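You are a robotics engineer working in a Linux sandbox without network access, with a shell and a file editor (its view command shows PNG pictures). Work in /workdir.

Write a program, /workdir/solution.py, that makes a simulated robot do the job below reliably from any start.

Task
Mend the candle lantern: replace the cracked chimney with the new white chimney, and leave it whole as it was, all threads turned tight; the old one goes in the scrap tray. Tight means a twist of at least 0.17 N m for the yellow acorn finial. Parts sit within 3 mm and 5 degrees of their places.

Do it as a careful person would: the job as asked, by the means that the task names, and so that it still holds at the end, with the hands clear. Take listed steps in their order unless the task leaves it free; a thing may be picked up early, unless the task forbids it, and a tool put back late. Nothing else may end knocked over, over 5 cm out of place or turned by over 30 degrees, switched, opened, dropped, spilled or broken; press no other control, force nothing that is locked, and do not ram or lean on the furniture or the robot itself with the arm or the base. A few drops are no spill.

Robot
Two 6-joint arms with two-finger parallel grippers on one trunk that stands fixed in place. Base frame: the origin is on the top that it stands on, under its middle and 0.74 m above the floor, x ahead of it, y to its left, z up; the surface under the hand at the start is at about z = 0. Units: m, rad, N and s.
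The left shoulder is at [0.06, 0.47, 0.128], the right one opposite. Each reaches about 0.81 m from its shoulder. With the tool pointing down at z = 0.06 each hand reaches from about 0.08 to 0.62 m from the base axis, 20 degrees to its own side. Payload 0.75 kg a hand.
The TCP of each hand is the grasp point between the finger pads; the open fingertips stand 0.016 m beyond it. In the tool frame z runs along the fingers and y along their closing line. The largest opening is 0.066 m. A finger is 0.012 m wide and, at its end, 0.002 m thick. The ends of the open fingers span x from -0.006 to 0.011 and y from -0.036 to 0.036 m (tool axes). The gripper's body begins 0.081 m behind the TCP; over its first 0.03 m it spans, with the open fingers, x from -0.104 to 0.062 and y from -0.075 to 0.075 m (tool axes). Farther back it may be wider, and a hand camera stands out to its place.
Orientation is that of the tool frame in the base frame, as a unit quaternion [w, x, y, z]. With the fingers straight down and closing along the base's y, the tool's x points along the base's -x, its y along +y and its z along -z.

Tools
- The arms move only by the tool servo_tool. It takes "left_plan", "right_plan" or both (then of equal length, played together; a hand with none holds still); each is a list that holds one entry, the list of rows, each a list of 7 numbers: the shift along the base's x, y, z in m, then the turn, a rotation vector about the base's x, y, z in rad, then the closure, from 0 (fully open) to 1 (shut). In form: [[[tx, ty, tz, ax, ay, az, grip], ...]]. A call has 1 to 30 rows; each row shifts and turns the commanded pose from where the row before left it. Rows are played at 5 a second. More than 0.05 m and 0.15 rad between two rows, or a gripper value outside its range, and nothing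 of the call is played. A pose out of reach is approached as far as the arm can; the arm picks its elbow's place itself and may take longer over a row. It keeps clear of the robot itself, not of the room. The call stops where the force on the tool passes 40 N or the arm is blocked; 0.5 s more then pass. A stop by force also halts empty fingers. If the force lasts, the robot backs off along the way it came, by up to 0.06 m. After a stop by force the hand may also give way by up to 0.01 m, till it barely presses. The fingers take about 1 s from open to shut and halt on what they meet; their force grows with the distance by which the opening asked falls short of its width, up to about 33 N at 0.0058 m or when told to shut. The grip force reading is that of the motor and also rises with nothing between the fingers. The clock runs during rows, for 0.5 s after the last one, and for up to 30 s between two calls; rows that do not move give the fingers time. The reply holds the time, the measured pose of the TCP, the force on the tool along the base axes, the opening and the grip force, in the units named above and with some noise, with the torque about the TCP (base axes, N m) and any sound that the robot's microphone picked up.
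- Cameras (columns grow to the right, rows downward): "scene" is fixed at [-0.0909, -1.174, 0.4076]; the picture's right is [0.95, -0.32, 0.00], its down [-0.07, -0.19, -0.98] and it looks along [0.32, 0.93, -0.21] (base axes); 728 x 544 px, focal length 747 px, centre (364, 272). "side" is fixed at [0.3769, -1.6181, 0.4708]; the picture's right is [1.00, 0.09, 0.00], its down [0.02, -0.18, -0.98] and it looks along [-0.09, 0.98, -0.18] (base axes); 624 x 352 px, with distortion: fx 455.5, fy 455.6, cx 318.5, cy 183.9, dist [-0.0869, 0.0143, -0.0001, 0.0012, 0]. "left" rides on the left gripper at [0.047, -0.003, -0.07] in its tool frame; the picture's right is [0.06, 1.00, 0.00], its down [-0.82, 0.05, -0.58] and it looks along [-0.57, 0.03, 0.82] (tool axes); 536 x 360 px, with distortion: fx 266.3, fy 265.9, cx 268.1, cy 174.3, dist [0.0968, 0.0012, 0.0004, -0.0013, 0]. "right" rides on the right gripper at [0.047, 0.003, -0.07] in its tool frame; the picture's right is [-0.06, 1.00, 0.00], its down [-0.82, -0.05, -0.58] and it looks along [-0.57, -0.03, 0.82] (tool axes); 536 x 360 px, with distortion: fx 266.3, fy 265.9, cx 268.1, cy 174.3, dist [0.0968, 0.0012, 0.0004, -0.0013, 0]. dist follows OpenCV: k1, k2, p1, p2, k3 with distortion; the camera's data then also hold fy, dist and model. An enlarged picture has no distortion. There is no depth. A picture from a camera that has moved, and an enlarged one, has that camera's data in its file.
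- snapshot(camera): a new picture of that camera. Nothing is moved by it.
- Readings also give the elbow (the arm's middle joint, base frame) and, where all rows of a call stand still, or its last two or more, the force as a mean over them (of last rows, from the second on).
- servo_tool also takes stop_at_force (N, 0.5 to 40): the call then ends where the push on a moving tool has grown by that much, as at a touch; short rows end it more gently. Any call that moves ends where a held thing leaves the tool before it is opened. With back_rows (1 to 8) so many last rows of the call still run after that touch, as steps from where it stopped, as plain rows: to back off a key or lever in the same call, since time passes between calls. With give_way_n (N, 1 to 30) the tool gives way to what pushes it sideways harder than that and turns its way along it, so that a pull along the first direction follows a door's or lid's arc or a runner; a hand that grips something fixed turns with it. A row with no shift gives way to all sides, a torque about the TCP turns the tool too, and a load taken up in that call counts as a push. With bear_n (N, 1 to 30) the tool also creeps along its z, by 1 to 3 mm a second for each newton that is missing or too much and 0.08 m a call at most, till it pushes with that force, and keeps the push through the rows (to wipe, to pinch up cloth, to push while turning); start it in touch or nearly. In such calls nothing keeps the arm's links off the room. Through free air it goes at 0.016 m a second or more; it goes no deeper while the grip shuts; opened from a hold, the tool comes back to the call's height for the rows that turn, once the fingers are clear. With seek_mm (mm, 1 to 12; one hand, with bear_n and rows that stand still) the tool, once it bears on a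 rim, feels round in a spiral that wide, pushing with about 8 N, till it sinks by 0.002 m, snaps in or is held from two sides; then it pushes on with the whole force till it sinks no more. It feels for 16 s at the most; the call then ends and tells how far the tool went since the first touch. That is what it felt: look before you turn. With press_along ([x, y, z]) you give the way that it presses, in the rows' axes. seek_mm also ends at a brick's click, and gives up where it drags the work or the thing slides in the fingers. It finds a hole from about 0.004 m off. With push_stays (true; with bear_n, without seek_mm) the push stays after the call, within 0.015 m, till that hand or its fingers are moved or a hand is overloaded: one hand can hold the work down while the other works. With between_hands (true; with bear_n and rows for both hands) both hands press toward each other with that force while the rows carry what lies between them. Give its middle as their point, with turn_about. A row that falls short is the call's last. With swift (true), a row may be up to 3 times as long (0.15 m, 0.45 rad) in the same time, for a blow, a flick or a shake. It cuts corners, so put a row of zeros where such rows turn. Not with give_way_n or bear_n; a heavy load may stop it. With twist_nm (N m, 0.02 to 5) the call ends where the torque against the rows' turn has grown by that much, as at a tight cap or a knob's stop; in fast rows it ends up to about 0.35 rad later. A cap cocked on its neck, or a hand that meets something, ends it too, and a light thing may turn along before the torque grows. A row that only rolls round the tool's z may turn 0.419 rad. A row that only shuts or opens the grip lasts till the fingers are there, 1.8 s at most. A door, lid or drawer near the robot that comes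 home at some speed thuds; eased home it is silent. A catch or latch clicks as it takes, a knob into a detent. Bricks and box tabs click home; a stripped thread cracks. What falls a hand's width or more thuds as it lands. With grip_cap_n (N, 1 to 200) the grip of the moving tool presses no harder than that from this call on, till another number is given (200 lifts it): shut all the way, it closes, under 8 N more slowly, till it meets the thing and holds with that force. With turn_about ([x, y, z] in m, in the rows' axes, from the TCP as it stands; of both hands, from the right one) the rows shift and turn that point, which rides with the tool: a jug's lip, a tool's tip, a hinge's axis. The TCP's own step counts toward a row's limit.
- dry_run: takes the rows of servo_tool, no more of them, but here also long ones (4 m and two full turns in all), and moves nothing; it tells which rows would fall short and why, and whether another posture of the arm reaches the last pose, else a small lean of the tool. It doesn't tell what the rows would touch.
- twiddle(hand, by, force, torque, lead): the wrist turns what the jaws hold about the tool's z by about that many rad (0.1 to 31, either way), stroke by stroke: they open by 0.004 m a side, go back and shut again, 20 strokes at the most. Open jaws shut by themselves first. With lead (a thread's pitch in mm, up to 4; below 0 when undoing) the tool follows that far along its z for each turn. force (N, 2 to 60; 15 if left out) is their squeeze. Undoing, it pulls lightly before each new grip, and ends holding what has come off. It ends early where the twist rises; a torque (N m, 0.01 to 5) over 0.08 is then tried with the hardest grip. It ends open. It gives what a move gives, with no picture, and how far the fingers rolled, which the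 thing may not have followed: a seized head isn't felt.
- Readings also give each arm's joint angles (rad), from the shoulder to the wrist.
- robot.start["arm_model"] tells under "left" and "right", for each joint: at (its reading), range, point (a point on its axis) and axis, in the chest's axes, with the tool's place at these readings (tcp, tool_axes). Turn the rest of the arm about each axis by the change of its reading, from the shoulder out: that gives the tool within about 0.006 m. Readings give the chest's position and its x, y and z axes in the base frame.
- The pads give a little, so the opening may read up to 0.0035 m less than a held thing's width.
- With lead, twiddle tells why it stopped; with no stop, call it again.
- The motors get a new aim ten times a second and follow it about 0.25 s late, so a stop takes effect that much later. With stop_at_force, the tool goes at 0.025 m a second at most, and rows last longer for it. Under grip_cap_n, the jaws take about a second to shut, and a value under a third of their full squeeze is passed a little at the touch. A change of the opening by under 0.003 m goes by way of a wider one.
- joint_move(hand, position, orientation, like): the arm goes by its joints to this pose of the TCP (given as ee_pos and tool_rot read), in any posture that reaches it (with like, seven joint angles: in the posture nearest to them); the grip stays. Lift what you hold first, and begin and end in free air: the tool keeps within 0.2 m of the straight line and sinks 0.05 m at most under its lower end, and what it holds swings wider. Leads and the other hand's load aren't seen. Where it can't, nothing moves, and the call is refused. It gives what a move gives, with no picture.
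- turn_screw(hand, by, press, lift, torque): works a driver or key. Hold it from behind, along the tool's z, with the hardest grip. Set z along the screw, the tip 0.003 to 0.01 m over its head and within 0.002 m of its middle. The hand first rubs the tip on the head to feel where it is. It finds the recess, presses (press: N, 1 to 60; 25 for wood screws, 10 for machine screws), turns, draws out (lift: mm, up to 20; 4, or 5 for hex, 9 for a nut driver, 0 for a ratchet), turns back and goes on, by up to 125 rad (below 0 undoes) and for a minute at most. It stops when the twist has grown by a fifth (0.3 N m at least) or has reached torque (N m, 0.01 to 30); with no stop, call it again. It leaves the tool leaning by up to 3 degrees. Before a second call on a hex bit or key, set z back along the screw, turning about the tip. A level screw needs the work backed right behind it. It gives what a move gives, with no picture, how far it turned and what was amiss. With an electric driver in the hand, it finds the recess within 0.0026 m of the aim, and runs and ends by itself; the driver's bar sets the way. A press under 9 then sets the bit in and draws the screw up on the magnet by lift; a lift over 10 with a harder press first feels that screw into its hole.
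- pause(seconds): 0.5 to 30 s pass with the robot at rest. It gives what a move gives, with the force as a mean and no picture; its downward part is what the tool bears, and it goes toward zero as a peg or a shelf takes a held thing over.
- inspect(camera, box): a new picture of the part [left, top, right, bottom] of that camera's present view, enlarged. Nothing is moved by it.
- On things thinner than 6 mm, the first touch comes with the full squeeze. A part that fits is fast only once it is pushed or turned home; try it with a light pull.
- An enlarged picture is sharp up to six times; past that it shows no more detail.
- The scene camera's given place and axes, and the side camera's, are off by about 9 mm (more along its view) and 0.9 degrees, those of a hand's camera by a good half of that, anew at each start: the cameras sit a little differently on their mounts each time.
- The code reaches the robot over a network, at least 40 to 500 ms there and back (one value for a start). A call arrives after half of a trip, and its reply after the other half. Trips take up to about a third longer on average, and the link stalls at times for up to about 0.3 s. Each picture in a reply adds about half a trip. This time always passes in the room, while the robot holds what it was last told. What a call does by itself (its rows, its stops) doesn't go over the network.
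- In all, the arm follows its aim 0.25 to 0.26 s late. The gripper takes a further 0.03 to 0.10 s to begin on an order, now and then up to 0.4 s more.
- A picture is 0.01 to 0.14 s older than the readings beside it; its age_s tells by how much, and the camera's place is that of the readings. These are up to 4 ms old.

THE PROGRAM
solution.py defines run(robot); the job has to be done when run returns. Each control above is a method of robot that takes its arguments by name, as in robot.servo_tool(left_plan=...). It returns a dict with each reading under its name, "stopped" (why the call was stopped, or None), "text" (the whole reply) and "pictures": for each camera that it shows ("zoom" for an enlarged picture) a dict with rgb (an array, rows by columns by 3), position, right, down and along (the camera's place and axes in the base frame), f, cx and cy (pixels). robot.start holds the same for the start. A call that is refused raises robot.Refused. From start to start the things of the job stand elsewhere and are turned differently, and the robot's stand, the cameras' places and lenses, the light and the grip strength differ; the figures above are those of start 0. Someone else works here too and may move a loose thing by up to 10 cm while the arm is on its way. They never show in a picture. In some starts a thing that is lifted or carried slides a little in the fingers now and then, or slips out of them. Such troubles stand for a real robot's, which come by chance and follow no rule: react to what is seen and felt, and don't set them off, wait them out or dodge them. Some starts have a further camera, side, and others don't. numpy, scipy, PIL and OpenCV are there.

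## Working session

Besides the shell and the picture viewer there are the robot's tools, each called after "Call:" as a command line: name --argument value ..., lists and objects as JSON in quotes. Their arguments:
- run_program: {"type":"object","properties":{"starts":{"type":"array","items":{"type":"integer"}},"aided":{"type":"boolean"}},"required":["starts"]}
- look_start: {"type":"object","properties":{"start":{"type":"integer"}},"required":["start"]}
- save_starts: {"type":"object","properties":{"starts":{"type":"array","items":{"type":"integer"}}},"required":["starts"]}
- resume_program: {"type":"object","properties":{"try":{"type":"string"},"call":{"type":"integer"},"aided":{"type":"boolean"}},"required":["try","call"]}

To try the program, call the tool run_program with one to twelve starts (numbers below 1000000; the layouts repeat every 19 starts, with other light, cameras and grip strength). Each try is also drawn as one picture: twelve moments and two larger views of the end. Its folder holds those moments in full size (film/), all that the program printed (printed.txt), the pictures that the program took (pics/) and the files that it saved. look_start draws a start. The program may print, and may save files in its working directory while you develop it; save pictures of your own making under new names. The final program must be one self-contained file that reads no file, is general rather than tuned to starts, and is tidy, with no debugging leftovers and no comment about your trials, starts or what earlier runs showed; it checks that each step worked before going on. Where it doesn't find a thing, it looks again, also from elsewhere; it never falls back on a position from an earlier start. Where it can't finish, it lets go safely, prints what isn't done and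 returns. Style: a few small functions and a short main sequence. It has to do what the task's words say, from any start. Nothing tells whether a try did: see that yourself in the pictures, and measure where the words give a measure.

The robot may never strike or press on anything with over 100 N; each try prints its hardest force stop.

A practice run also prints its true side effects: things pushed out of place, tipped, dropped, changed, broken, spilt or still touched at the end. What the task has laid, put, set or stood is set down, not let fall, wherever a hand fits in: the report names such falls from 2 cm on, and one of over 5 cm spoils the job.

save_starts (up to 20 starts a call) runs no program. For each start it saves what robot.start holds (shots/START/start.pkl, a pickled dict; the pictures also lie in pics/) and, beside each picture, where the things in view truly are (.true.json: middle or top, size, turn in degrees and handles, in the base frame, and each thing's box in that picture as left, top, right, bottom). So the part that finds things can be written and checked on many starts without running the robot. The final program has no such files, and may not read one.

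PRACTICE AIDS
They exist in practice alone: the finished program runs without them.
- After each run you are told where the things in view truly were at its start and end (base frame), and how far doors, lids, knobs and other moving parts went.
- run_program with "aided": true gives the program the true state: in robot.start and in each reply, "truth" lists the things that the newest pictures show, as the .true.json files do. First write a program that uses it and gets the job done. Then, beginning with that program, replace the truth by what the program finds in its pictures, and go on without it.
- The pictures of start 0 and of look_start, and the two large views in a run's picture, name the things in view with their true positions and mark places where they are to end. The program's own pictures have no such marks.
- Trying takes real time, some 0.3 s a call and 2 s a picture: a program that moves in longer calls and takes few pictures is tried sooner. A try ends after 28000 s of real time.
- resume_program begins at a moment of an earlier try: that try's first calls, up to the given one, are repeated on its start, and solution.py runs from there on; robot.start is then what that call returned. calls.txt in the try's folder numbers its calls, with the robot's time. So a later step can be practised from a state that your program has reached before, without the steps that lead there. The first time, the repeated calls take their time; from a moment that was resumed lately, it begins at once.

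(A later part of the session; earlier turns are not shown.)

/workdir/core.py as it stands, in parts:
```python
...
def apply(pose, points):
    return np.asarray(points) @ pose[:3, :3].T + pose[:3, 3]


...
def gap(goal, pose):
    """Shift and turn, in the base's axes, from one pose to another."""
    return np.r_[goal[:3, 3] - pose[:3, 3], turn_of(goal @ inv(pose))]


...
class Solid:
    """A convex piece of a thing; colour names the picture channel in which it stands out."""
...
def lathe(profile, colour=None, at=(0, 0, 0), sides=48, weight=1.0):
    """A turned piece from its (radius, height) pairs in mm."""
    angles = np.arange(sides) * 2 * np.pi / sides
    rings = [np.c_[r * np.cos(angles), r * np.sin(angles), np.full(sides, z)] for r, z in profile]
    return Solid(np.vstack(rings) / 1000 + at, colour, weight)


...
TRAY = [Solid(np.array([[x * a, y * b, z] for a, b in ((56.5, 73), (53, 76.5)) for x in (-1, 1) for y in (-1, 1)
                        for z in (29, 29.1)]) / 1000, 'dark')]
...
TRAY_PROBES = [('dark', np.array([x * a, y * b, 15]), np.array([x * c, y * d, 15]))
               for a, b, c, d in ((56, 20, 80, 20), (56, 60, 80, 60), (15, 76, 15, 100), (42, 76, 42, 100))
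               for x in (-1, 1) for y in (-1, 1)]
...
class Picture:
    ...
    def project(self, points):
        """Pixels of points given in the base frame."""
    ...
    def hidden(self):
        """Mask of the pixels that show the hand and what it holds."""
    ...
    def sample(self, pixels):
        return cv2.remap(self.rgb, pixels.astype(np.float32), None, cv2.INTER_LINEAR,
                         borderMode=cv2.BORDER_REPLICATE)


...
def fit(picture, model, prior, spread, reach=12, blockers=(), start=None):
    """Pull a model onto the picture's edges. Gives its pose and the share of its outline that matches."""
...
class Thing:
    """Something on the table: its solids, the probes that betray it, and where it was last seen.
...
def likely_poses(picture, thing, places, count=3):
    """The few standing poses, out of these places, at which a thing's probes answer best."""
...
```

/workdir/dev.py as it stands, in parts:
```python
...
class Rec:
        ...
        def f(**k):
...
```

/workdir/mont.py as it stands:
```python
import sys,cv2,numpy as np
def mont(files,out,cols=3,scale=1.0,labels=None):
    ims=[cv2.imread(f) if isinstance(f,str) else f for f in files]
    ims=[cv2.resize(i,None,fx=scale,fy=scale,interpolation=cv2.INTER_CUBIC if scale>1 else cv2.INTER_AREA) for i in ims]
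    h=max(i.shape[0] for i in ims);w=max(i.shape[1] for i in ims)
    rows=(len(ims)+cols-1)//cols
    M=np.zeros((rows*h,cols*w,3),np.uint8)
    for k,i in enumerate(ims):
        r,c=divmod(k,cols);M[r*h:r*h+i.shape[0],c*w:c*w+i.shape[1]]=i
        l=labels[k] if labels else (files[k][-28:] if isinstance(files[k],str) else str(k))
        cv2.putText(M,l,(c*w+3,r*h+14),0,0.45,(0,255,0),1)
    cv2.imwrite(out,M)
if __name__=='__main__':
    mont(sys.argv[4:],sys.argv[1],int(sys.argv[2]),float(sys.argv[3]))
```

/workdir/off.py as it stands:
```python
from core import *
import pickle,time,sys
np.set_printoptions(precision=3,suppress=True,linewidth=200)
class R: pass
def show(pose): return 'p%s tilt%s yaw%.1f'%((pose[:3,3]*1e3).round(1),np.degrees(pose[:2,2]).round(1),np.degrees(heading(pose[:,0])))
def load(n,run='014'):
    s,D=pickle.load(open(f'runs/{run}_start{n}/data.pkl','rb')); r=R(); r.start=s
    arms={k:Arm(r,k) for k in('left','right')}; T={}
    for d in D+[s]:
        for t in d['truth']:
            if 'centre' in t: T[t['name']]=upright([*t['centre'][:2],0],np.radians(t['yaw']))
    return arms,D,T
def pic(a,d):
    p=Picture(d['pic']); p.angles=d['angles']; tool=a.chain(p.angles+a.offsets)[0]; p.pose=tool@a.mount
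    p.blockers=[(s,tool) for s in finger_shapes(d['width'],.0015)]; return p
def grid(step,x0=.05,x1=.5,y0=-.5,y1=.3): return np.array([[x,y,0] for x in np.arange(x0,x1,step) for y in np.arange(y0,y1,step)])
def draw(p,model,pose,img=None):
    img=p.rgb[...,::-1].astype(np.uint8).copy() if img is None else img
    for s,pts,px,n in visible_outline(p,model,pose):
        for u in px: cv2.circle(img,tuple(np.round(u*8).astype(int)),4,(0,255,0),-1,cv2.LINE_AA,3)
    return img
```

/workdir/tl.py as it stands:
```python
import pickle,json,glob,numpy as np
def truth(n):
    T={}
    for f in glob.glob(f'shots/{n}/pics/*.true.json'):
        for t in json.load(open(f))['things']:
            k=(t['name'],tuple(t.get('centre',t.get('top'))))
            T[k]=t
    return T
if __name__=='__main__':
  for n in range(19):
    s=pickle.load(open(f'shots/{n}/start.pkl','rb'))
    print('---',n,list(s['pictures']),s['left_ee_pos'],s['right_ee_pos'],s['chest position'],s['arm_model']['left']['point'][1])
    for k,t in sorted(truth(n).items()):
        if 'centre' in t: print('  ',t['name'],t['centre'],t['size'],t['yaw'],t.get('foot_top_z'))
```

```bash
cd /workdir; python3 - <<'E'
from tl import *
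for n in range(19):
    T=truth(n); out=[]
    for k,t in sorted(T.items()):
        if 'centre' in t and t['name'] not in('cracked chimney','round lantern roof','yellow acorn finial'):
            out.append('%s(%d,%d,y%d)'%(t['name'].split()[-1][:5] if t['name']!='white chimney' else 'W',t['centre'][0]*1e3,t['centre'][1]*1e3,t['yaw']))
    print(n,' '.join(out))
E
python3 - <<'E'
import sys; sys.path.insert(0,'/workdir')
import os; os.chdir('/workdir')
from off import *
from mont import mont
arms,D,T=load(19)
mont([d['pic']['rgb'][...,::-1].copy() for d in D],'v/a.png',3,1.0,[d['arm']+d['tag'] for d in D])
E
```

```text
0 lante(345,47,y-99) head(210,242,y-90) leafl(583,-60,y-90) plint(285,400,y-90) tray(275,-290,y-90) W(312,-142,y-135) crow(300,224,y-90)
1 lante(337,63,y-99) head(210,242,y-90) leafl(555,-51,y-87) plint(285,400,y-90) tray(275,-290,y-90) W(144,6,y163) crow(300,224,y-90)
2 lante(234,-1,y-72) head(260,192,y-90) leafl(601,-105,y-94) plint(335,350,y-90) tray(325,-340,y-90) W(386,50,y11) crow(350,174,y-90)
3 lante(224,8,y-80) leg(249,564,y-90) leg(249,616,y-90) leg(301,564,y-90) leg(301,616,y-90) sheep(565,420,y-102) plint(335,400,y-90) tray(325,-290,y-90) W(380,114,y176) body(405,595,y-90)
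4 lante(167,-39,y-75) leg(249,514,y-90) leg(249,566,y-90) leg(301,514,y-90) leg(301,566,y-90) sheep(565,370,y-102) plint(335,350,y-90) tray(397,-143,y7) W(182,-230,y163) body(405,545,y-90)
5 lante(189,57,y-96) head(210,242,y-90) sheep(515,420,y-102) leafl(563,-10,y-86) plint(285,400,y-90) tray(279,-189,y-19) W(365,63,y-2) crow(300,224,y-90)
6 lante(182,-2,y-114) leg(199,564,y-90) leg(251,564,y-90) leg(251,616,y-90) sheep(515,420,y-102) leafl(532,-72,y-89) plint(285,400,y-90) tray(260,-249,y-144) W(362,114,y-107) body(355,595,y-90)
7 lante(383,-127,y-108) leg(249,464,y-90) leg(249,516,y-90) leg(301,464,y-90) leg(301,516,y-90) sheep(565,320,y-102) plint(335,300,y-90) tray(325,-390,y-90) W(217,-233,y-7) body(405,495,y-90)
8 lante(287,51,y-91) head(210,242,y-90) leafl(546,-166,y-99) plint(285,400,y-90) tray(275,-290,y-90) W(244,-145,y176) crow(300,224,y-90)
9 lante(266,38,y-13) head(210,242,y-90) leafl(564,-136,y-86) plint(285,400,y-90) tray(275,-290,y-90) W(337,-137,y66) crow(300,224,y-90)
10 lante(321,34,y-64) head(210,242,y-90) leafl(557,-114,y-89) plint(285,400,y-90) tray(275,-290,y-90) W(142,-161,y156) crow(300,224,y-90)
11 lante(192,8,y-99) head(260,192,y-90) leafl(614,-210,y-86) plint(335,350,y-90) tray(265,-217,y172) W(402,-210,y-94) crow(350,174,y-90)
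12 lante(179,-88,y-143) leg(249,514,y-90) leg(249,566,y-90) leg(301,514,y-90) leg(301,566,y-90) sheep(565,370,y-102) plint(335,350,y-90) tray(325,-340,y-90) W(428,-126,y-58) body(405,545,y-90)
13 lante(222,13,y-68) leg(199,564,y-90) leg(251,564,y-90) sheep(515,420,y-102) leafl(571,-63,y-91) plint(285,400,y-90) tray(275,-290,y-90) W(398,-121,y90) crow(300,224,y-90) body(355,595,y-90)
14 lante(259,-71,y-107) leg(249,464,y-90) leg(249,516,y-90) leg(301,464,y-90) leg(301,516,y-90) sheep(565,320,y-102) plint(335,300,y-90) tray(294,-337,y105) W(436,-43,y113) body(405,495,y-90)
15 lante(155,0,y-88) leg(199,564,y-90) leg(251,564,y-90) leg(251,616,y-90) sheep(515,420,y-102) leafl(512,-55,y-103) plint(285,400,y-90) tray(275,-290,y-90) W(143,-165,y-74) body(355,595,y-90)
16 lante(389,-61,y-92) leg(249,514,y-90) leg(249,566,y-90) leg(301,514,y-90) leg(301,566,y-90) sheep(565,370,y-102) plint(335,350,y-90) tray(325,-340,y-90) W(246,-89,y14) body(405,545,y-90)
17 lante(264,-23,y-112) head(260,192,y-90) leafl(590,-251,y-93) plint(335,350,y-90) tray(325,-340,y-90) W(215,-211,y-66) crow(350,174,y-90)
18 lante(164,-48,y-80) leg(249,564,y-90) leg(249,616,y-90) leg(301,564,y-90) leg(301,616,y-90) head(260,242,y-90) plint(335,400,y-90) tray(325,-290,y-90) W(369,-93,y73) body(405,595,y-90)
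```

View /workdir/v/a.png

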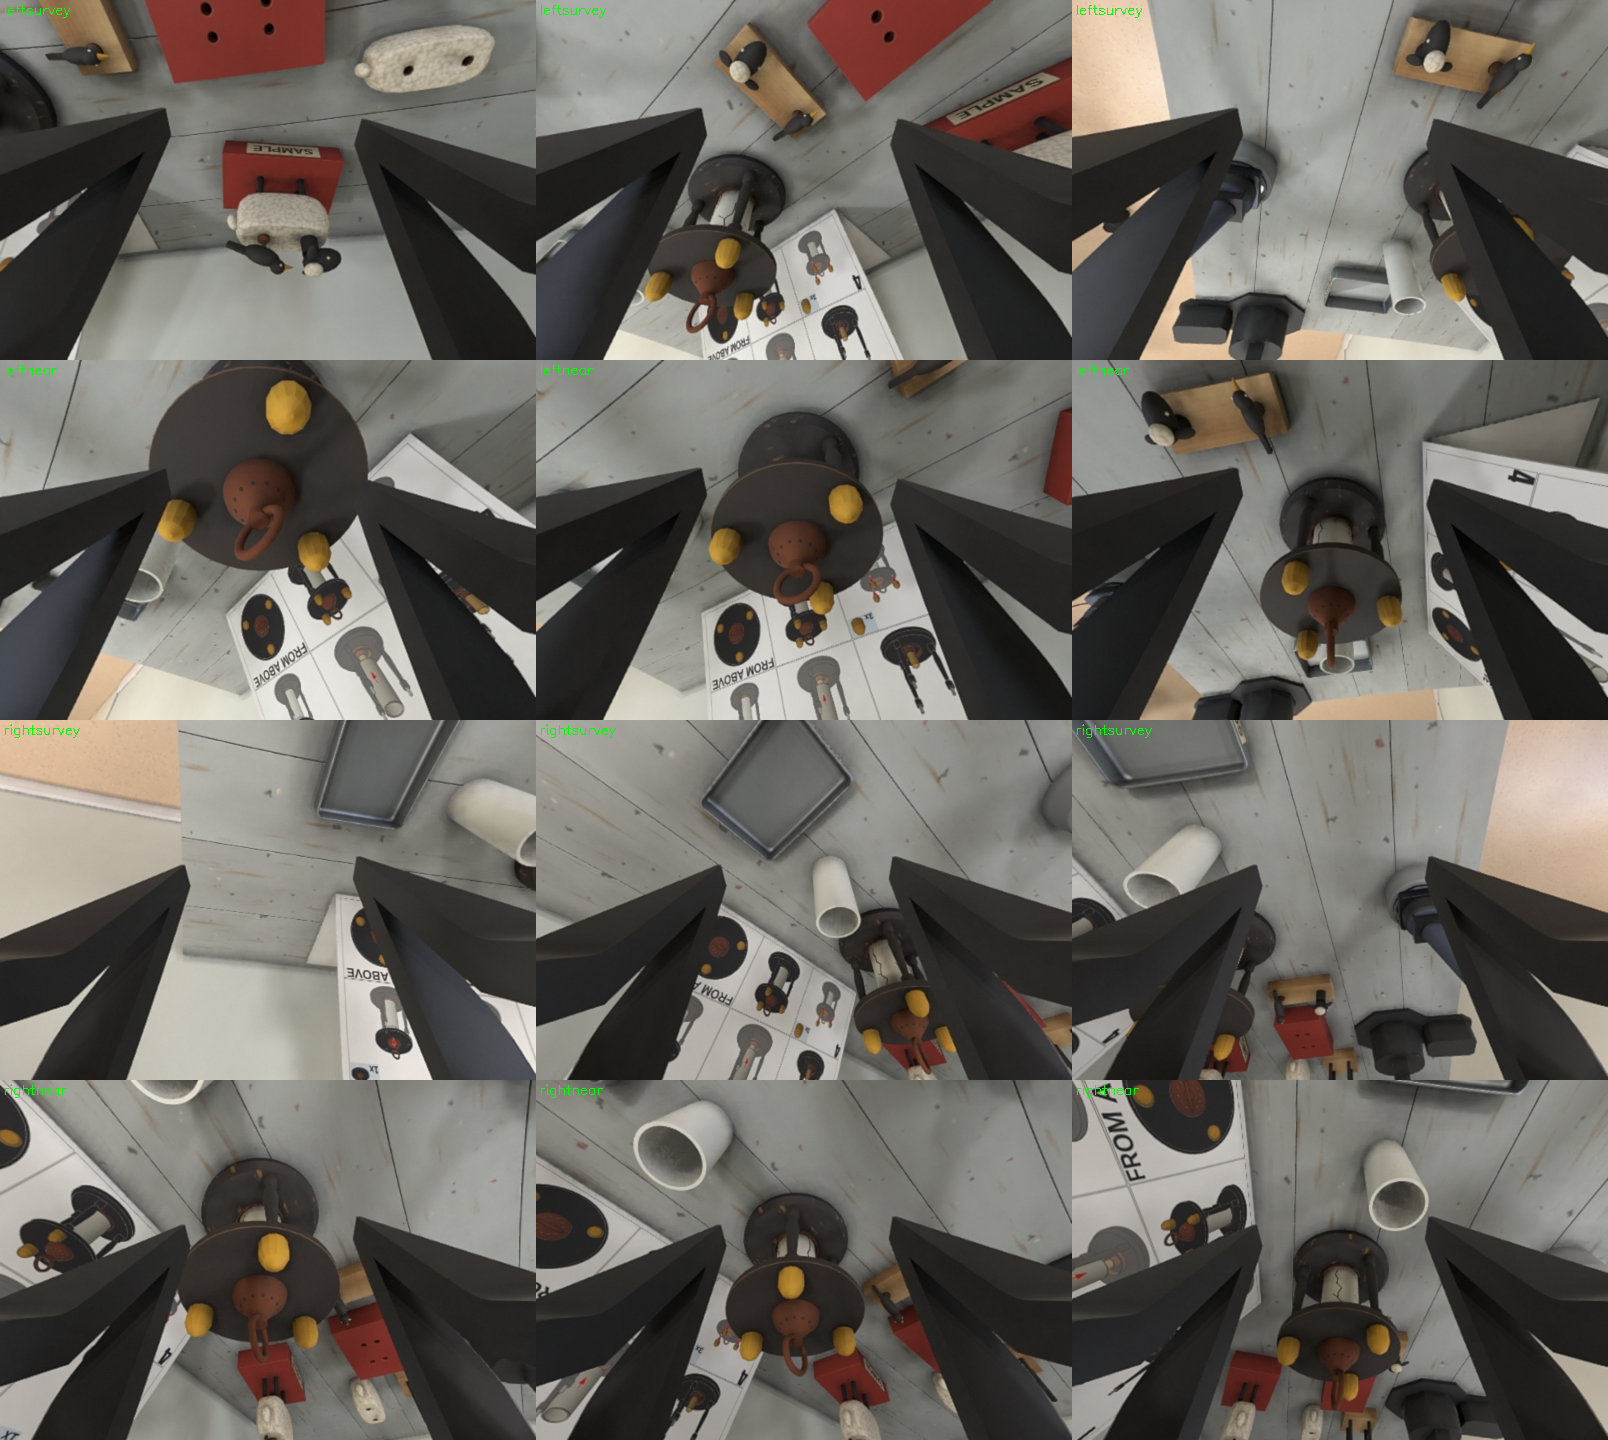

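```bash
cd /workdir; cat > t15.py <<'E'
from off import *
from mont import mont
ims=[];lab=[]
for n in range(19,25):
    arms,D,T=load(n); C=pickle.load(open(f'runs/014_start{n}/cal.pkl','rb'))
    for k,a in arms.items(): a.offsets,a.mount=C[k]
    P=T['scrap tray']; print(n,show(P))
    for d in D[6:9]+[D[11]]:
        p=pic(arms[d['arm']],d)
        g=np.stack(np.meshgrid(np.arange(-110,110,.8),np.arange(-130,130,.8)),-1); g=np.dstack([g,np.full(g.shape[:2],30)])/1000
        im=p.sample(p.project(apply(P,g)))[...,::-1].astype(np.uint8); ims.append(im.copy()); lab.append(str(n))
mont(ims,'v/a.png',8,0.75,lab)
E
python3 t15.py
```

```text
19 p[ 275. -290.    0.] tilt[ 0. -0.] yaw-90.0
20 p[ 275. -290.    0.] tilt[ 0. -0.] yaw-90.0
21 p[ 325. -340.    0.] tilt[ 0. -0.] yaw-90.0
22 p[ 325. -290.    0.] tilt[ 0. -0.] yaw-90.0
23 p[ 397. -143.    0.] tilt[0. 0.] yaw7.0
24 p[ 279. -189.    0.] tilt[ 0. -0.] yaw-19.0
```

View /workdir/v/a.png

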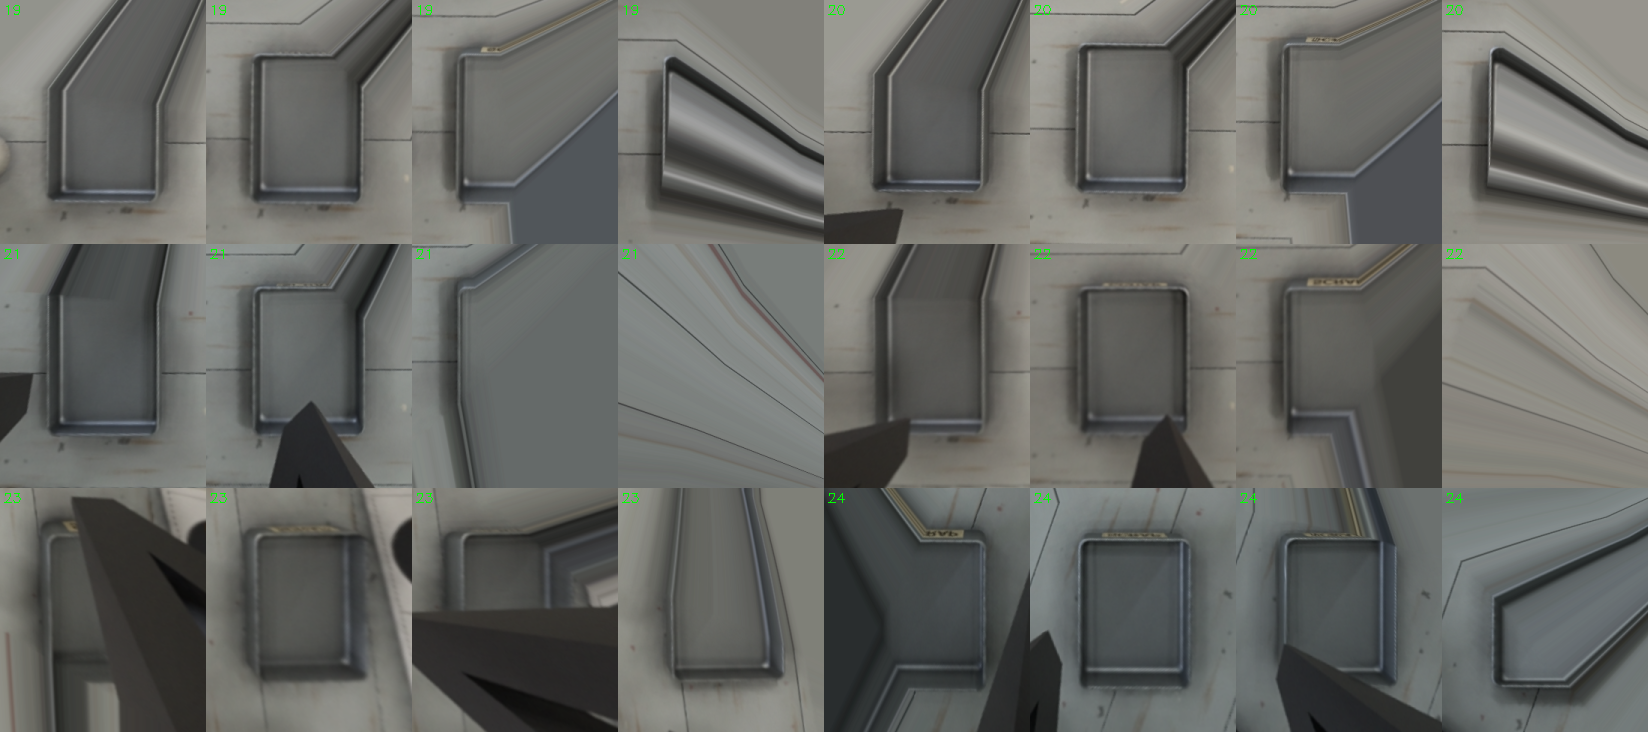

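```bash
cd /workdir; cat > t16.py <<'E'
from off import *
import core
def probes(z,out,inn,zi):
    P=[]
    for x in(-1,1):
        for y in(-1,1):
            for w,o,i in(((58,20),(out+58,20),(58-inn,20)),((58,58),(out+58,58),(58-inn,50)),((15,78),(15,78+out),(15,78-inn)),((42,78),(42,78+out),(32,78-inn))):
                W=np.array([x*w[0],y*w[1],z])
                P+=[('dark',W,np.array([x*o[0],y*o[1],z])),('dark',W,np.array([x*i[0],y*i[1],zi]))]
    return P
data=[]
for n in range(19,25):
    arms,D,T=load(n); C=pickle.load(open(f'runs/014_start{n}/cal.pkl','rb'))
    for k,a in arms.items(): a.offsets,a.mount=C[k]
    data.append((n,T,[pic(arms[d['arm']],d) for d in D]))
box=[Solid(np.array([[x * a, y * b, z] for a, b in ((60, 75), (55, 80)) for x in (-1, 1) for y in (-1, 1) for z in (1, 30)]) / 1000, 'dark')]
for name,P in(('old',TRAY_PROBES),('new',probes(20,24,26,20))):
  print(name)
  for n,T,pics in data:
    th=Thing('t',TRAY,P,np.arange(0,180,10)); out=[]
    for k,p in enumerate(pics):
        for pose,sc in likely_poses(p,th,grid(.005,.1,.5,-.5,.2),2):
            F,q=fit(p,TRAY,pose,[.01,.01,.001,.003,.003,.1],8); e=gap(F,T['scrap tray'])
            F2,q2=fit(p,box,pose,[.01,.01,.001,.003,.003,.1],8)
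            out.append((norm(e[:2])<.03,k,round(float(sc),2),round(float(q),2),round(float(q2),2),int(norm(e[:2])*1e3),int(norm(gap(F2,T['scrap tray'])[:2])*1e3)))
    print(n,'TRUE',[o[1:] for o in out if o[0]],'\n      FALSE',sorted([o[1:] for o in out if not o[0]],key=lambda x:-x[1])[:3])
E
time python3 t16.py
```

```text
old
19 TRUE [(2, 0.85, 0.19, 0.24, 19, 12), (6, 0.6, 0.93, 0.68, 6, 3), (7, 0.85, 0.46, 0.64, 18, 17), (8, 0.47, 0.62, 0.52, 23, 25)] 
      FALSE [(5, 0.83, 0.19, 0.28, 360, 357), (5, 0.79, 0.11, 0.2, 212, 213), (10, 0.77, 0.26, 0.29, 340, 343)]
20 TRUE [(2, 0.78, 0.65, 0.44, 1, 20), (2, 0.72, 0.26, 0.44, 22, 18), (6, 0.52, 0.69, 0.45, 10, 12), (6, 0.5, 0.3, 0.4, 9, 12), (7, 0.88, 0.56, 0.64, 3, 3)] 
      FALSE [(5, 0.83, 0.17, 0.27, 373, 368), (5, 0.81, 0.34, 0.38, 387, 382), (11, 0.77, 0.22, 0.33, 354, 355)]
21 TRUE [(3, 0.84, 0.75, 0.52, 2, 2), (3, 0.72, 0.47, 0.27, 26, 22), (4, 0.72, 0.29, 0.22, 19, 18), (6, 0.64, 0.64, 0.75, 5, 10), (6, 0.48, 0.28, 0.21, 29, 29), (7, 0.6, 0.66, 0.51, 6, 15)] 
      FALSE [(5, 0.87, 0.33, 0.34, 371, 371), (5, 0.79, 0.17, 0.29, 213, 208), (8, 0.77, 0.16, 0.28, 354, 351)]
22 TRUE [(3, 0.77, 0.68, 0.67, 2, 6), (6, 0.68, 1.0, 0.97, 6, 10), (6, 0.5, 0.69, 0.32, 11, 20), (7, 0.85, 0.98, 0.74, 5, 3), (7, 0.58, 0.25, 0.35, 20, 18)] 
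      FALSE [(5, 0.88, 0.28, 0.36, 329, 330), (2, 0.82, 0.22, 0.36, 325, 317), (2, 0.81, 0.32, 0.36, 183, 182)]
23 TRUE [(1, 0.75, 0.76, 0.48, 1, 7), (7, 0.84, 0.77, 0.45, 4, 6)] 
      FALSE [(2, 0.82, 0.37, 0.34, 260, 255), (5, 0.82, 0.28, 0.38, 245, 247), (8, 0.81, 0.29, 0.23, 246, 241)]
24 TRUE [(6, 0.4, 0.48, 0.79, 9, 10), (7, 0.92, 0.76, 0.69, 2, 13), (7, 0.6, 0.22, 0.48, 22, 24)] 
      FALSE [(2, 0.79, 0.23, 0.28, 273, 271), (11, 0.75, 0.17, 0.32, 256, 251), (8, 0.74, 0.22, 0.3, 261, 264)]
new
19 TRUE [(5, 0.57, 0.26, 0.31, 12, 13), (6, 0.47, 0.93, 0.96, 6, 3), (6, 0.4, 0.82, 0.78, 20, 24), (7, 0.66, 0.46, 0.64, 18, 17), (8, 0.43, 0.74, 0.68, 7, 18)] 
      FALSE [(1, 0.62, 0.16, 0.22, 341, 345), (5, 0.57, 0.13, 0.24, 288, 289), (2, 0.55, 0.11, 0.38, 56, 52)]
20 TRUE [(2, 0.72, 0.28, 0.56, 18, 20), (5, 0.65, 0.19, 0.33, 16, 17), (6, 0.48, 0.68, 0.95, 4, 8), (6, 0.41, 0.71, 0.81, 10, 7), (7, 0.67, 0.67, 0.85, 10, 12), (8, 0.45, 0.87, 0.89, 5, 5)] 
      FALSE [(5, 0.53, 0.15, 0.21, 293, 297), (7, 0.52, 0.19, 0.23, 478, 479), (1, 0.49, 0.16, 0.21, 480, 482)]
21 TRUE [(2, 0.58, 0.35, 0.32, 18, 15), (3, 0.86, 0.56, 0.46, 20, 19), (3, 0.53, 0.37, 0.47, 23, 27), (4, 0.71, 0.71, 0.43, 4, 15), (5, 0.56, 0.47, 0.65, 29, 21), (6, 0.47, 0.66, 0.74, 5, 9), (6, 0.37, 0.57, 0.75, 12, 10), (7, 0.58, 0.66, 0.51, 6, 15), (7, 0.45, 0.58, 0.75, 21, 25)] 
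      FALSE [(5, 0.61, 0.3, 0.19, 312, 309), (8, 0.55, 0.22, 0.23, 358, 361), (2, 0.52, 0.22, 0.37, 131, 131)]
22 TRUE [(3, 0.79, 0.68, 0.67, 2, 6), (4, 0.51, 0.29, 0.4, 19, 15), (6, 0.53, 1.0, 0.97, 6, 10), (6, 0.41, 0.85, 0.92, 5, 9), (7, 0.63, 0.98, 0.74, 5, 3), (7, 0.37, 0.91, 0.58, 22, 21)] 
      FALSE [(5, 0.64, 0.28, 0.3, 303, 297), (5, 0.61, 0.21, 0.15, 279, 279), (2, 0.56, 0.27, 0.27, 315, 313)]
23 TRUE [(1, 0.72, 0.58, 0.45, 21, 9), (4, 0.52, 0.18, 0.2, 4, 2), (7, 0.58, 0.77, 0.6, 4, 3)] 
      FALSE [(5, 0.61, 0.2, 0.19, 258, 257), (2, 0.59, 0.12, 0.15, 205, 205), (9, 0.59, 0.22, 0.24, 353, 353)]
24 TRUE [(2, 0.46, 0.4, 0.19, 24, 27), (3, 0.73, 0.22, 0.28, 9, 9), (4, 0.6, 0.26, 0.38, 13, 10), (5, 0.75, 0.32, 0.44, 18, 17), (7, 0.63, 0.76, 0.79, 2, 3), (8, 0.49, 0.41, 0.86, 13, 10)] 
      FALSE [(5, 0.56, 0.21, 0.19, 219, 227), (11, 0.53, 0.17, 0.21, 323, 324), (11, 0.52, 0.18, 0.17, 309, 313)]
real	3m43.108s
user	3m33.601s
sys	0m7.564s
```

```bash
cd /workdir; cat > t17.py <<'E'
from off import *
from mont import mont
import warnings; warnings.simplefilter('ignore')
G=np.stack(np.meshgrid(np.arange(-.05,.65,.003),np.arange(-.7,.6,.003),[0],indexing='ij'),-1)[:,:,0]
def tint(p,z):
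    logs=np.log(cv2.GaussianBlur(p.rgb,(0,0),1)+10); logs[p.hidden()]=np.nan
    P=G+[0,0,z]; px=p.project(P).astype(np.float32)
    v=cv2.remap(logs,px,None,cv2.INTER_NEAREST,borderValue=(np.nan,)*3)
    v[norm(P[...,:2]-p.pose[:2,3],axis=-1)>.5]=np.nan
    return v
ims=[]
for n in range(19,25):
    arms,D,T=load(n); C=pickle.load(open(f'runs/014_start{n}/cal.pkl','rb'))
    for k,a in arms.items(): a.offsets,a.mount=C[k]
    pics=[pic(arms[d['arm']],d) for d in D]
    V=[tint(p,.02) for p in pics]
    for k in (0,6):
        base=np.nanmedian(np.array(V[k:k+6]).reshape(-1,3),0); print(n,np.exp(base)-10,[(np.exp(np.nanmedian(v[...,1]))-10).round() for v in V[k:k+6]])
        for v in V[k:k+6]: v-=base
    M=np.nanmedian(V,0)
    ims.append(np.nan_to_num(np.exp(M)*130).clip(0,255).astype(np.uint8)[::-1,::-1,::-1].copy())
mont(ims,'v/a.png',3,1.25)
E
time python3 t17.py
```

```text
19 [117.602 112.675 104.028] [np.float32(103.0), np.float32(111.0), np.float32(152.0), np.float32(114.0), np.float32(106.0), np.float32(99.0)]
19 [127.237 125.643 119.371] [np.float32(154.0), np.float32(132.0), np.float32(131.0), np.float32(102.0), np.float32(108.0), np.float32(112.0)]
20 [123.366 112.165 100.986] [np.float32(104.0), np.float32(108.0), np.float32(153.0), np.float32(103.0), np.float32(109.0), np.float32(107.0)]
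20 [129.015 125.387 117.291] [np.float32(145.0), np.float32(140.0), np.float32(133.0), np.float32(83.0), np.float32(102.0), np.float32(122.0)]
21 [127.102 116.511 100.884] [np.float32(105.0), np.float32(119.0), np.float32(132.0), np.float32(133.0), np.float32(116.0), np.float32(104.0)]
21 [107.746 109.12  105.687] [np.float32(132.0), np.float32(121.0), np.float32(118.0), np.float32(86.0), np.float32(102.0), np.float32(78.0)]
22 [129.249 120.662 110.544] [np.float32(104.0), np.float32(126.0), np.float32(141.0), np.float32(122.0), np.float32(118.0), np.float32(116.0)]
22 [113.315 109.598 102.08 ] [np.float32(137.0), np.float32(118.0), np.float32(107.0), np.float32(94.0), np.float32(89.0), np.float32(100.0)]
23 [126.541 115.594 103.728] [np.float32(98.0), np.float32(129.0), np.float32(124.0), np.float32(118.0), np.float32(121.0), np.float32(110.0)]
23 [117.471 114.009 105.573] [np.float32(142.0), np.float32(126.0), np.float32(101.0), np.float32(84.0), np.float32(95.0), np.float32(97.0)]
24 [110.528 102.457  95.466] [np.float32(98.0), np.float32(111.0), np.float32(102.0), np.float32(109.0), np.float32(93.0), np.float32(94.0)]
24 [95.597 99.85  98.279] [np.float32(127.0), np.float32(117.0), np.float32(95.0), np.float32(60.0), np.float32(84.0), np.float32(87.0)]
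real	0m8.334s
user	0m7.403s
sys	0m0.836s
```

View /workdir/v/a.png

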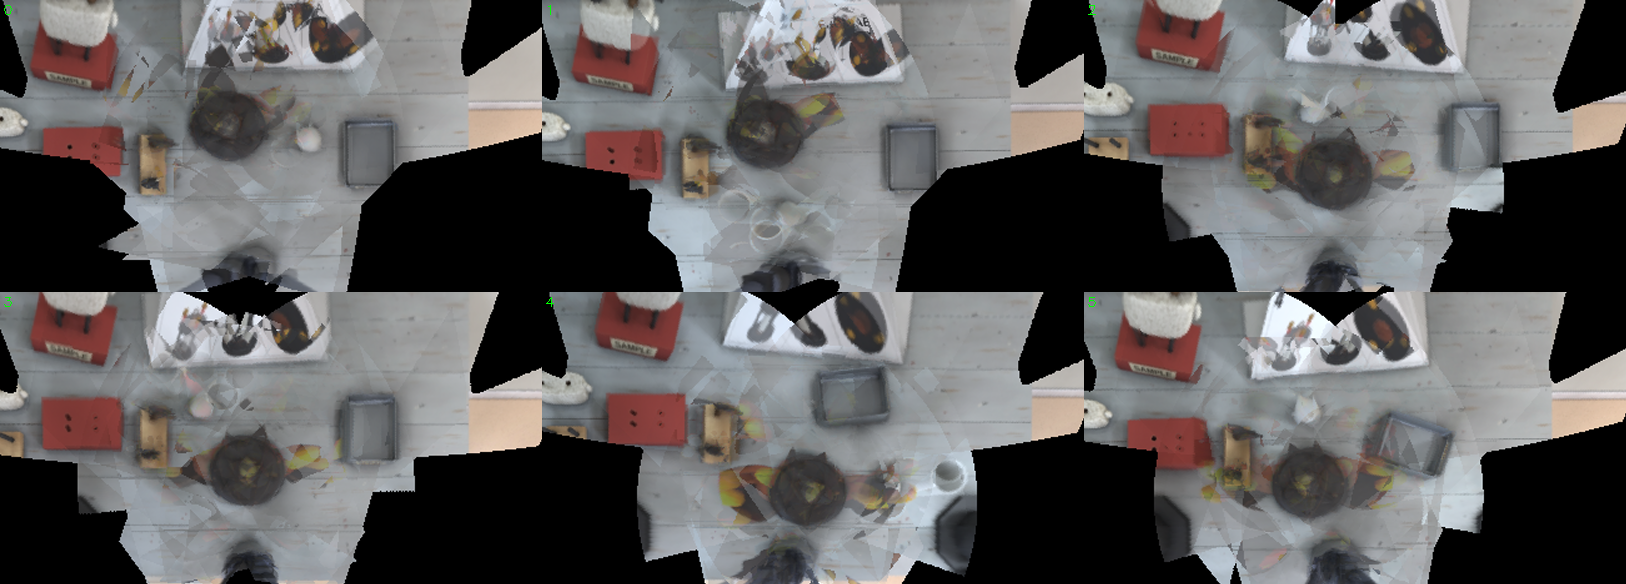

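```bash
cd /workdir; cat > t18.py <<'E'
from off import *
from mont import mont
import warnings; warnings.simplefilter('ignore')
CELL=.004
G=np.stack(np.meshgrid(np.arange(-.04,.64,CELL),np.arange(-.64,.5,CELL),[0],indexing='ij'),-1)[:,:,0]
def tint(p,z):
    logs=np.log(cv2.medianBlur(p.rgb,5)+10); logs[p.hidden()]=np.nan
    P=G+[0,0,z]; px=p.project(P).astype(np.float32)
    v=cv2.remap(logs,px,None,cv2.INTER_NEAREST,borderValue=(np.nan,)*3)
    v[norm(P[...,:2]-p.pose[:2,3],axis=-1)>.45]=np.nan
    return v
ims=[]
def template(yaw):
    s=np.arange(-30,31)*CELL; u=(s[:,None]+1j*s)*np.exp(-1j*yaw)
    d=np.maximum(abs(u.real)-.060,abs(u.imag)-.080)
    wall=(d>-.012)&(d<.002); out=(d>.012)&(d<.028); inn=d<-.022
    return wall,out,inn
for n in range(19,25):
    arms,D,T=load(n); C=pickle.load(open(f'runs/014_start{n}/cal.pkl','rb'))
    for k,a in arms.items(): a.offsets,a.mount=C[k]
    pics=[pic(arms[d['arm']],d) for d in D]
    base=[np.nanmedian(tint(p,0)[20:125,20:],(0,1)) for p in pics]
    free=[]
    for z in(0,.1):
        V=np.array([tint(p,z)-b for p,b in zip(pics,base)]); m=V.mean(-1)
        free.append(((m>-.35)&(m<.22)&(np.ptp(V,axis=-1)<.1)).any(0))
    ims.append((np.dstack([free[0],free[1],free[0]&free[1]])*255).astype(np.uint8)[::-1,::-1].copy())
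    V=np.array([tint(p,.02)-b for p,b in zip(pics,base)]); M=np.nanmedian(V,0); m=M.mean(-1)
    ims.append(np.nan_to_num(np.exp(M)*130).clip(0,255).astype(np.uint8)[::-1,::-1,::-1].copy())
    grey=np.ptp(M,axis=-1)<.25
    shade=np.nan_to_num(np.clip(-m/.4,0,1))*grey; S=[]
    floor=(grey&(m>-.7)&(m<0)).astype(float)
    for yaw in np.radians(np.arange(0,180,6)):
        w,o,i=template(yaw); f=lambda a,k:cv2.filter2D(a.astype(np.float32),-1,(k/k.sum()).astype(np.float32),borderType=cv2.BORDER_CONSTANT)
        S.append((f(shade,w)-f(shade,o))*f(floor,i))
    S=np.array(S); out=[]
    for _ in range(3):
        t,i,j=np.unravel_index(S.argmax(),S.shape); out.append((round(float(S.max()),2),((G[i,j]-T['scrap tray'][:3,3])[:2]*1e3).round().tolist(),int(t*6))); S[:,norm(G-G[i,j],axis=-1)<.07]=0
    print(n,out,show(T['scrap tray']))
mont(ims,'v/a.png',4,1.4)
E
time python3 t18.py
```

```text
19 [(0.75, [13.0, 10.0], 90), (0.22, [85.0, 6.0], 90), (0.2, [101.0, 462.0], 84)] p[ 275. -290.    0.] tilt[ 0. -0.] yaw-90.0
20 [(0.78, [1.0, 6.0], 90), (0.22, [73.0, 6.0], 90), (0.22, [45.0, 346.0], 0)] p[ 275. -290.    0.] tilt[ 0. -0.] yaw-90.0
21 [(0.65, [7.0, 8.0], 90), (0.37, [-93.0, 348.0], 144), (0.21, [79.0, 16.0], 102)] p[ 325. -340.    0.] tilt[ 0. -0.] yaw-90.0
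22 [(0.47, [3.0, 6.0], 90), (0.43, [-109.0, 298.0], 156), (0.19, [-1.0, 506.0], 18)] p[ 325. -290.    0.] tilt[ 0. -0.] yaw-90.0
23 [(0.49, [-229.0, 103.0], 162), (0.39, [7.0, 3.0], 6), (0.21, [-273.0, 175.0], 132)] p[ 397. -143.    0.] tilt[0. 0.] yaw7.0
24 [(0.49, [-91.0, 245.0], 0), (0.21, [5.0, 5.0], 168), (0.2, [-39.0, 137.0], 30)] p[ 279. -189.    0.] tilt[ 0. -0.] yaw-19.0
real	0m15.306s
user	0m14.886s
sys	0m0.539s
```

View /workdir/v/a.png

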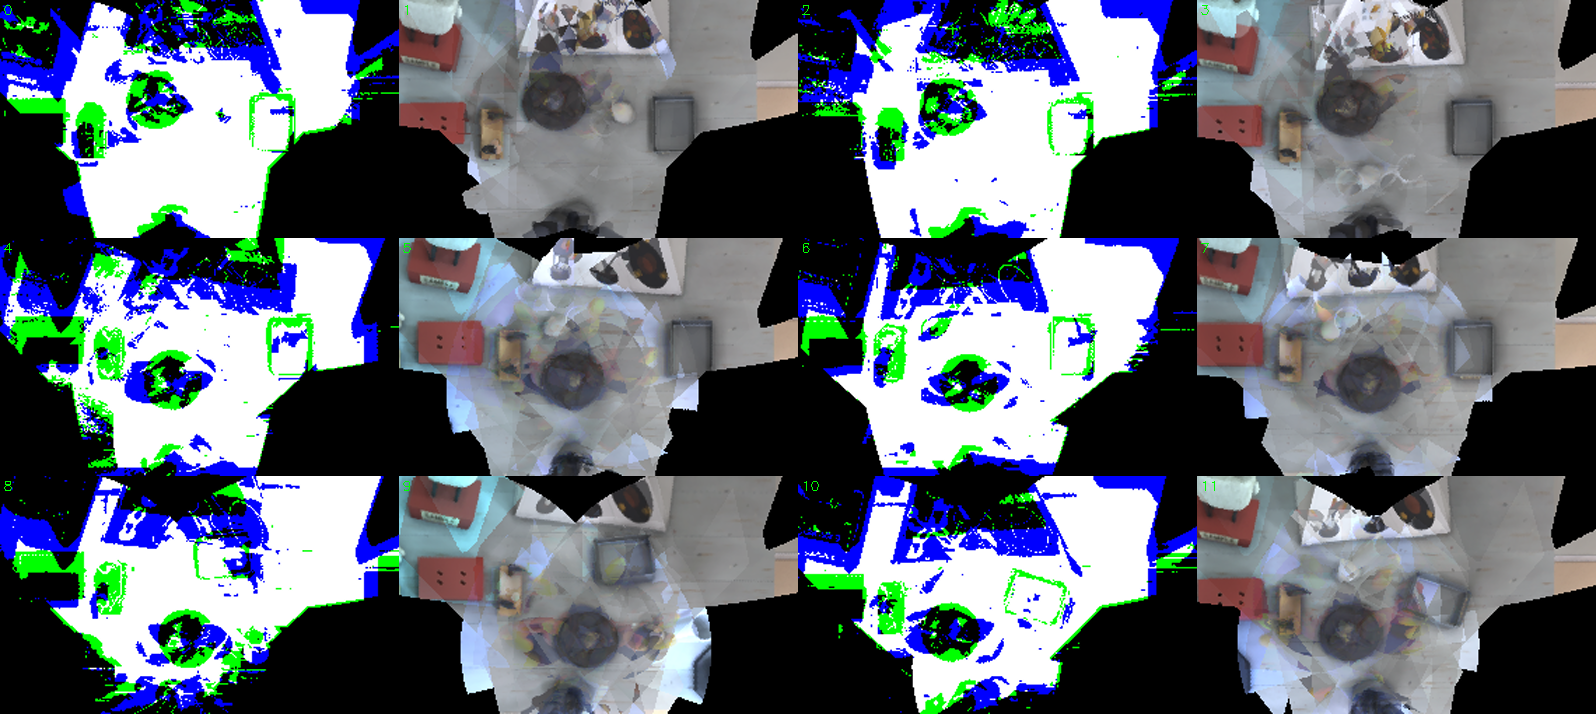

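```bash
cd /workdir; cat > t18.py <<'E'
from off import *
from mont import mont
from scipy import ndimage
import warnings; warnings.simplefilter('ignore')
CELL=.004
G=np.stack(np.meshgrid(np.arange(-.04,.64,CELL),np.arange(-.68,.5,CELL),[0],indexing='ij'),-1)[:,:,0]
def tint(p,z):
    logs=np.log(cv2.GaussianBlur(p.rgb,(0,0),1)+10); logs[p.hidden()]=np.nan
    P=G+[0,0,z]; px=p.project(P).astype(np.float32)
    v=cv2.remap(logs,px,None,cv2.INTER_NEAREST,borderValue=(np.nan,)*3)
    v[norm(P[...,:2]-p.pose[:2,3],axis=-1)>.5]=np.nan
    return v
ims=[]
def template(yaw):
    s=np.arange(-30,31)*CELL; u=(s[:,None]+1j*s)*np.exp(-1j*yaw)
    d=np.maximum(abs(u.real)-.060,abs(u.imag)-.080)
    wall=(d>-.012)&(d<.002); out=(d>.012)&(d<.028); inn=d<-.022
    return wall,out,inn
LH=lathe([(90,0),(90,190),(25,235)]); CH=lathe([(34,0),(34,128)])
for n in range(19,25):
    arms,D,T=load(n); C=pickle.load(open(f'runs/014_start{n}/cal.pkl','rb'))
    for k,a in arms.items(): a.offsets,a.mount=C[k]
    pics=[pic(arms[d['arm']],d) for d in D]
    for p in pics: p.blockers+=[(LH,T['black candle lantern']),(CH,T['white chimney'])]
    V=np.array([tint(p,.02) for p in pics]).reshape(2,6,*G.shape)
    V-=np.nanmedian(V[:,:,20:125,25:240],(1,2,3),keepdims=True)
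    M=np.nanmedian(V,(0,1)); m=M.mean(-1); chroma=np.ptp(M,axis=-1)
    free=(m>-.45)&(m<.28)&(chroma<.14); free=ndimage.median_filter(free,5)
    im=np.nan_to_num(np.exp(M)*130).clip(0,255).astype(np.uint8)[...,::-1].copy()
    ims.append(im[::-1,::-1].copy())
    im[free]=(0,200,0); ims.append(im[::-1,::-1].copy())
    grey=chroma<.25
    shade=np.nan_to_num(np.clip(-m/.5,0,1))*grey; S=[]
    floor=(grey&(m>-.8)&(m<0)).astype(float)
    for yaw in np.radians(np.arange(0,180,6)):
        w,o,i=template(yaw); f=lambda a,k:cv2.filter2D(a.astype(np.float32),-1,(k/k.sum()).astype(np.float32),borderType=cv2.BORDER_CONSTANT)
        S.append((f(shade,w)-f(shade,o))*f(floor,i))
    S=np.array(S); out=[]
    for _ in range(3):
        t,i,j=np.unravel_index(S.argmax(),S.shape); out.append((round(float(S.max()),2),((G[i,j]-T['scrap tray'][:3,3])[:2]*1e3).round().tolist(),int(t*6))); S[:,norm(G-G[i,j],axis=-1)<.09]=0
    print(n,out,show(T['scrap tray']))
mont(ims,'v/a.png',4,1.35)
E
time python3 t18.py
```

```text
19 [(0.69, [13.0, 10.0], 90), (0.44, [301.0, 534.0], 0), (0.37, [129.0, 710.0], 0)] p[ 275. -290.    0.] tilt[ 0. -0.] yaw-90.0
20 [(0.72, [1.0, 6.0], 90), (0.36, [301.0, 546.0], 0), (0.32, [109.0, 714.0], 162)] p[ 275. -290.    0.] tilt[ 0. -0.] yaw-90.0
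21 [(0.49, [-1.0, 8.0], 96), (0.34, [-133.0, 688.0], 90), (0.25, [-285.0, 344.0], 90)] p[ 325. -340.    0.] tilt[ 0. -0.] yaw-90.0
22 [(0.74, [-1.0, 6.0], 90), (0.24, [-269.0, 274.0], 78), (0.21, [111.0, 718.0], 156)] p[ 325. -290.    0.] tilt[ 0. -0.] yaw-90.0
23 [(0.6, [-5.0, 3.0], 6), (0.3, [63.0, 559.0], 6), (0.22, [-369.0, 175.0], 0)] p[ 397. -143.    0.] tilt[0. 0.] yaw7.0
24 [(0.73, [5.0, 5.0], 162), (0.31, [125.0, 609.0], 0), (0.3, [-235.0, 185.0], 96)] p[ 279. -189.    0.] tilt[ 0. -0.] yaw-19.0
real	0m8.619s
user	0m8.183s
sys	0m0.458s
```

View /workdir/v/a.png

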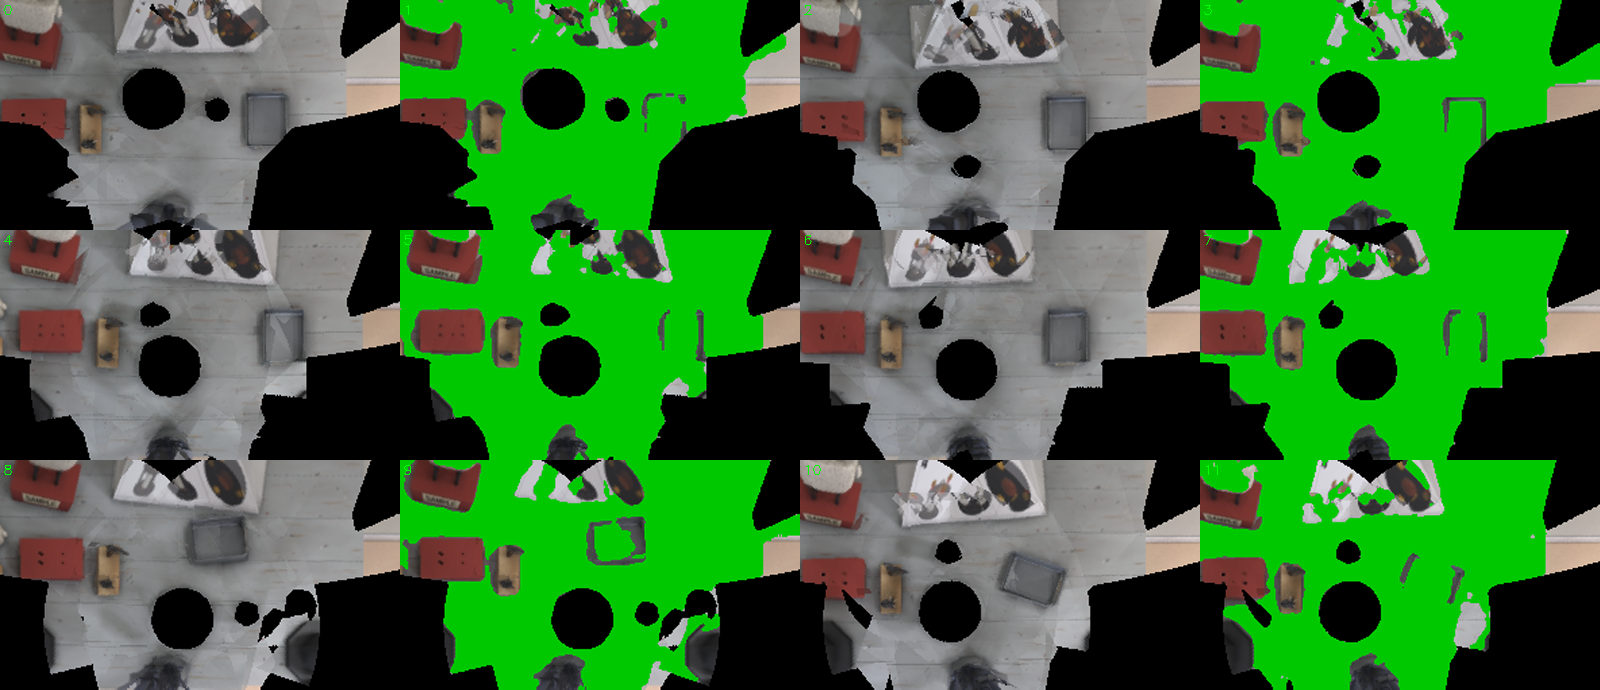

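```bash
cd /workdir; python3 - <<'E'
s=open('t18.py').read()
s=s.replace("""    V=np.array([tint(p,.02) for p in pics]).reshape(2,6,*G.shape)
    V-=np.nanmedian(V[:,:,20:125,25:240],(1,2,3),keepdims=True)
    M=np.nanmedian(V,(0,1)); m=M.mean(-1); chroma=np.ptp(M,axis=-1)
    free=(m>-.45)&(m<.28)&(chroma<.14); free=ndimage.median_filter(free,5)
""","""    V=np.array([tint(p,.02) for p in pics]); t0=time.time()
    for _ in range(4):
        V-=np.nanmedian(V-np.nanmedian(V,0),(1,2),keepdims=True)
    M=np.nanmedian(V,0); M-=np.nanmedian(M,(0,1)); m=M.mean(-1); chroma=np.ptp(M,axis=-1); print(time.time()-t0)
    sm=ndimage.median_filter(np.nan_to_num(m),3)
    free=(m>-.4)&(m<.22)&(chroma<.12); free=ndimage.median_filter(free,3)&(ndimage.morphological_gradient(sm,3)<.25)
""")
open('t18.py','w').write(s)
E
time python3 t18.py
```

```text
1.4649021625518799
19 [(0.69, [13.0, 10.0], 90), (0.42, [301.0, 534.0], 0), (0.36, [129.0, 710.0], 0)] p[ 275. -290.    0.] tilt[ 0. -0.] yaw-90.0
1.6857402324676514
20 [(0.72, [1.0, 6.0], 90), (0.35, [301.0, 542.0], 0), (0.32, [109.0, 714.0], 162)] p[ 275. -290.    0.] tilt[ 0. -0.] yaw-90.0
1.6641457080841064
21 [(0.57, [-1.0, 8.0], 96), (0.29, [-133.0, 688.0], 90), (0.24, [-285.0, 340.0], 90)] p[ 325. -340.    0.] tilt[ 0. -0.] yaw-90.0
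1.306344747543335
22 [(0.71, [-1.0, 6.0], 90), (0.27, [-129.0, 634.0], 84), (0.24, [-269.0, 270.0], 72)] p[ 325. -290.    0.] tilt[ 0. -0.] yaw-90.0
1.3906173706054688
23 [(0.59, [-5.0, 3.0], 6), (0.27, [63.0, 559.0], 6), (0.22, [-369.0, 171.0], 0)] p[ 397. -143.    0.] tilt[0. 0.] yaw7.0
1.4547412395477295
24 [(0.74, [5.0, 5.0], 162), (0.31, [-235.0, 173.0], 84), (0.25, [-135.0, 553.0], 96)] p[ 279. -189.    0.] tilt[ 0. -0.] yaw-19.0
real	0m14.860s
user	0m14.670s
sys	0m0.343s
```

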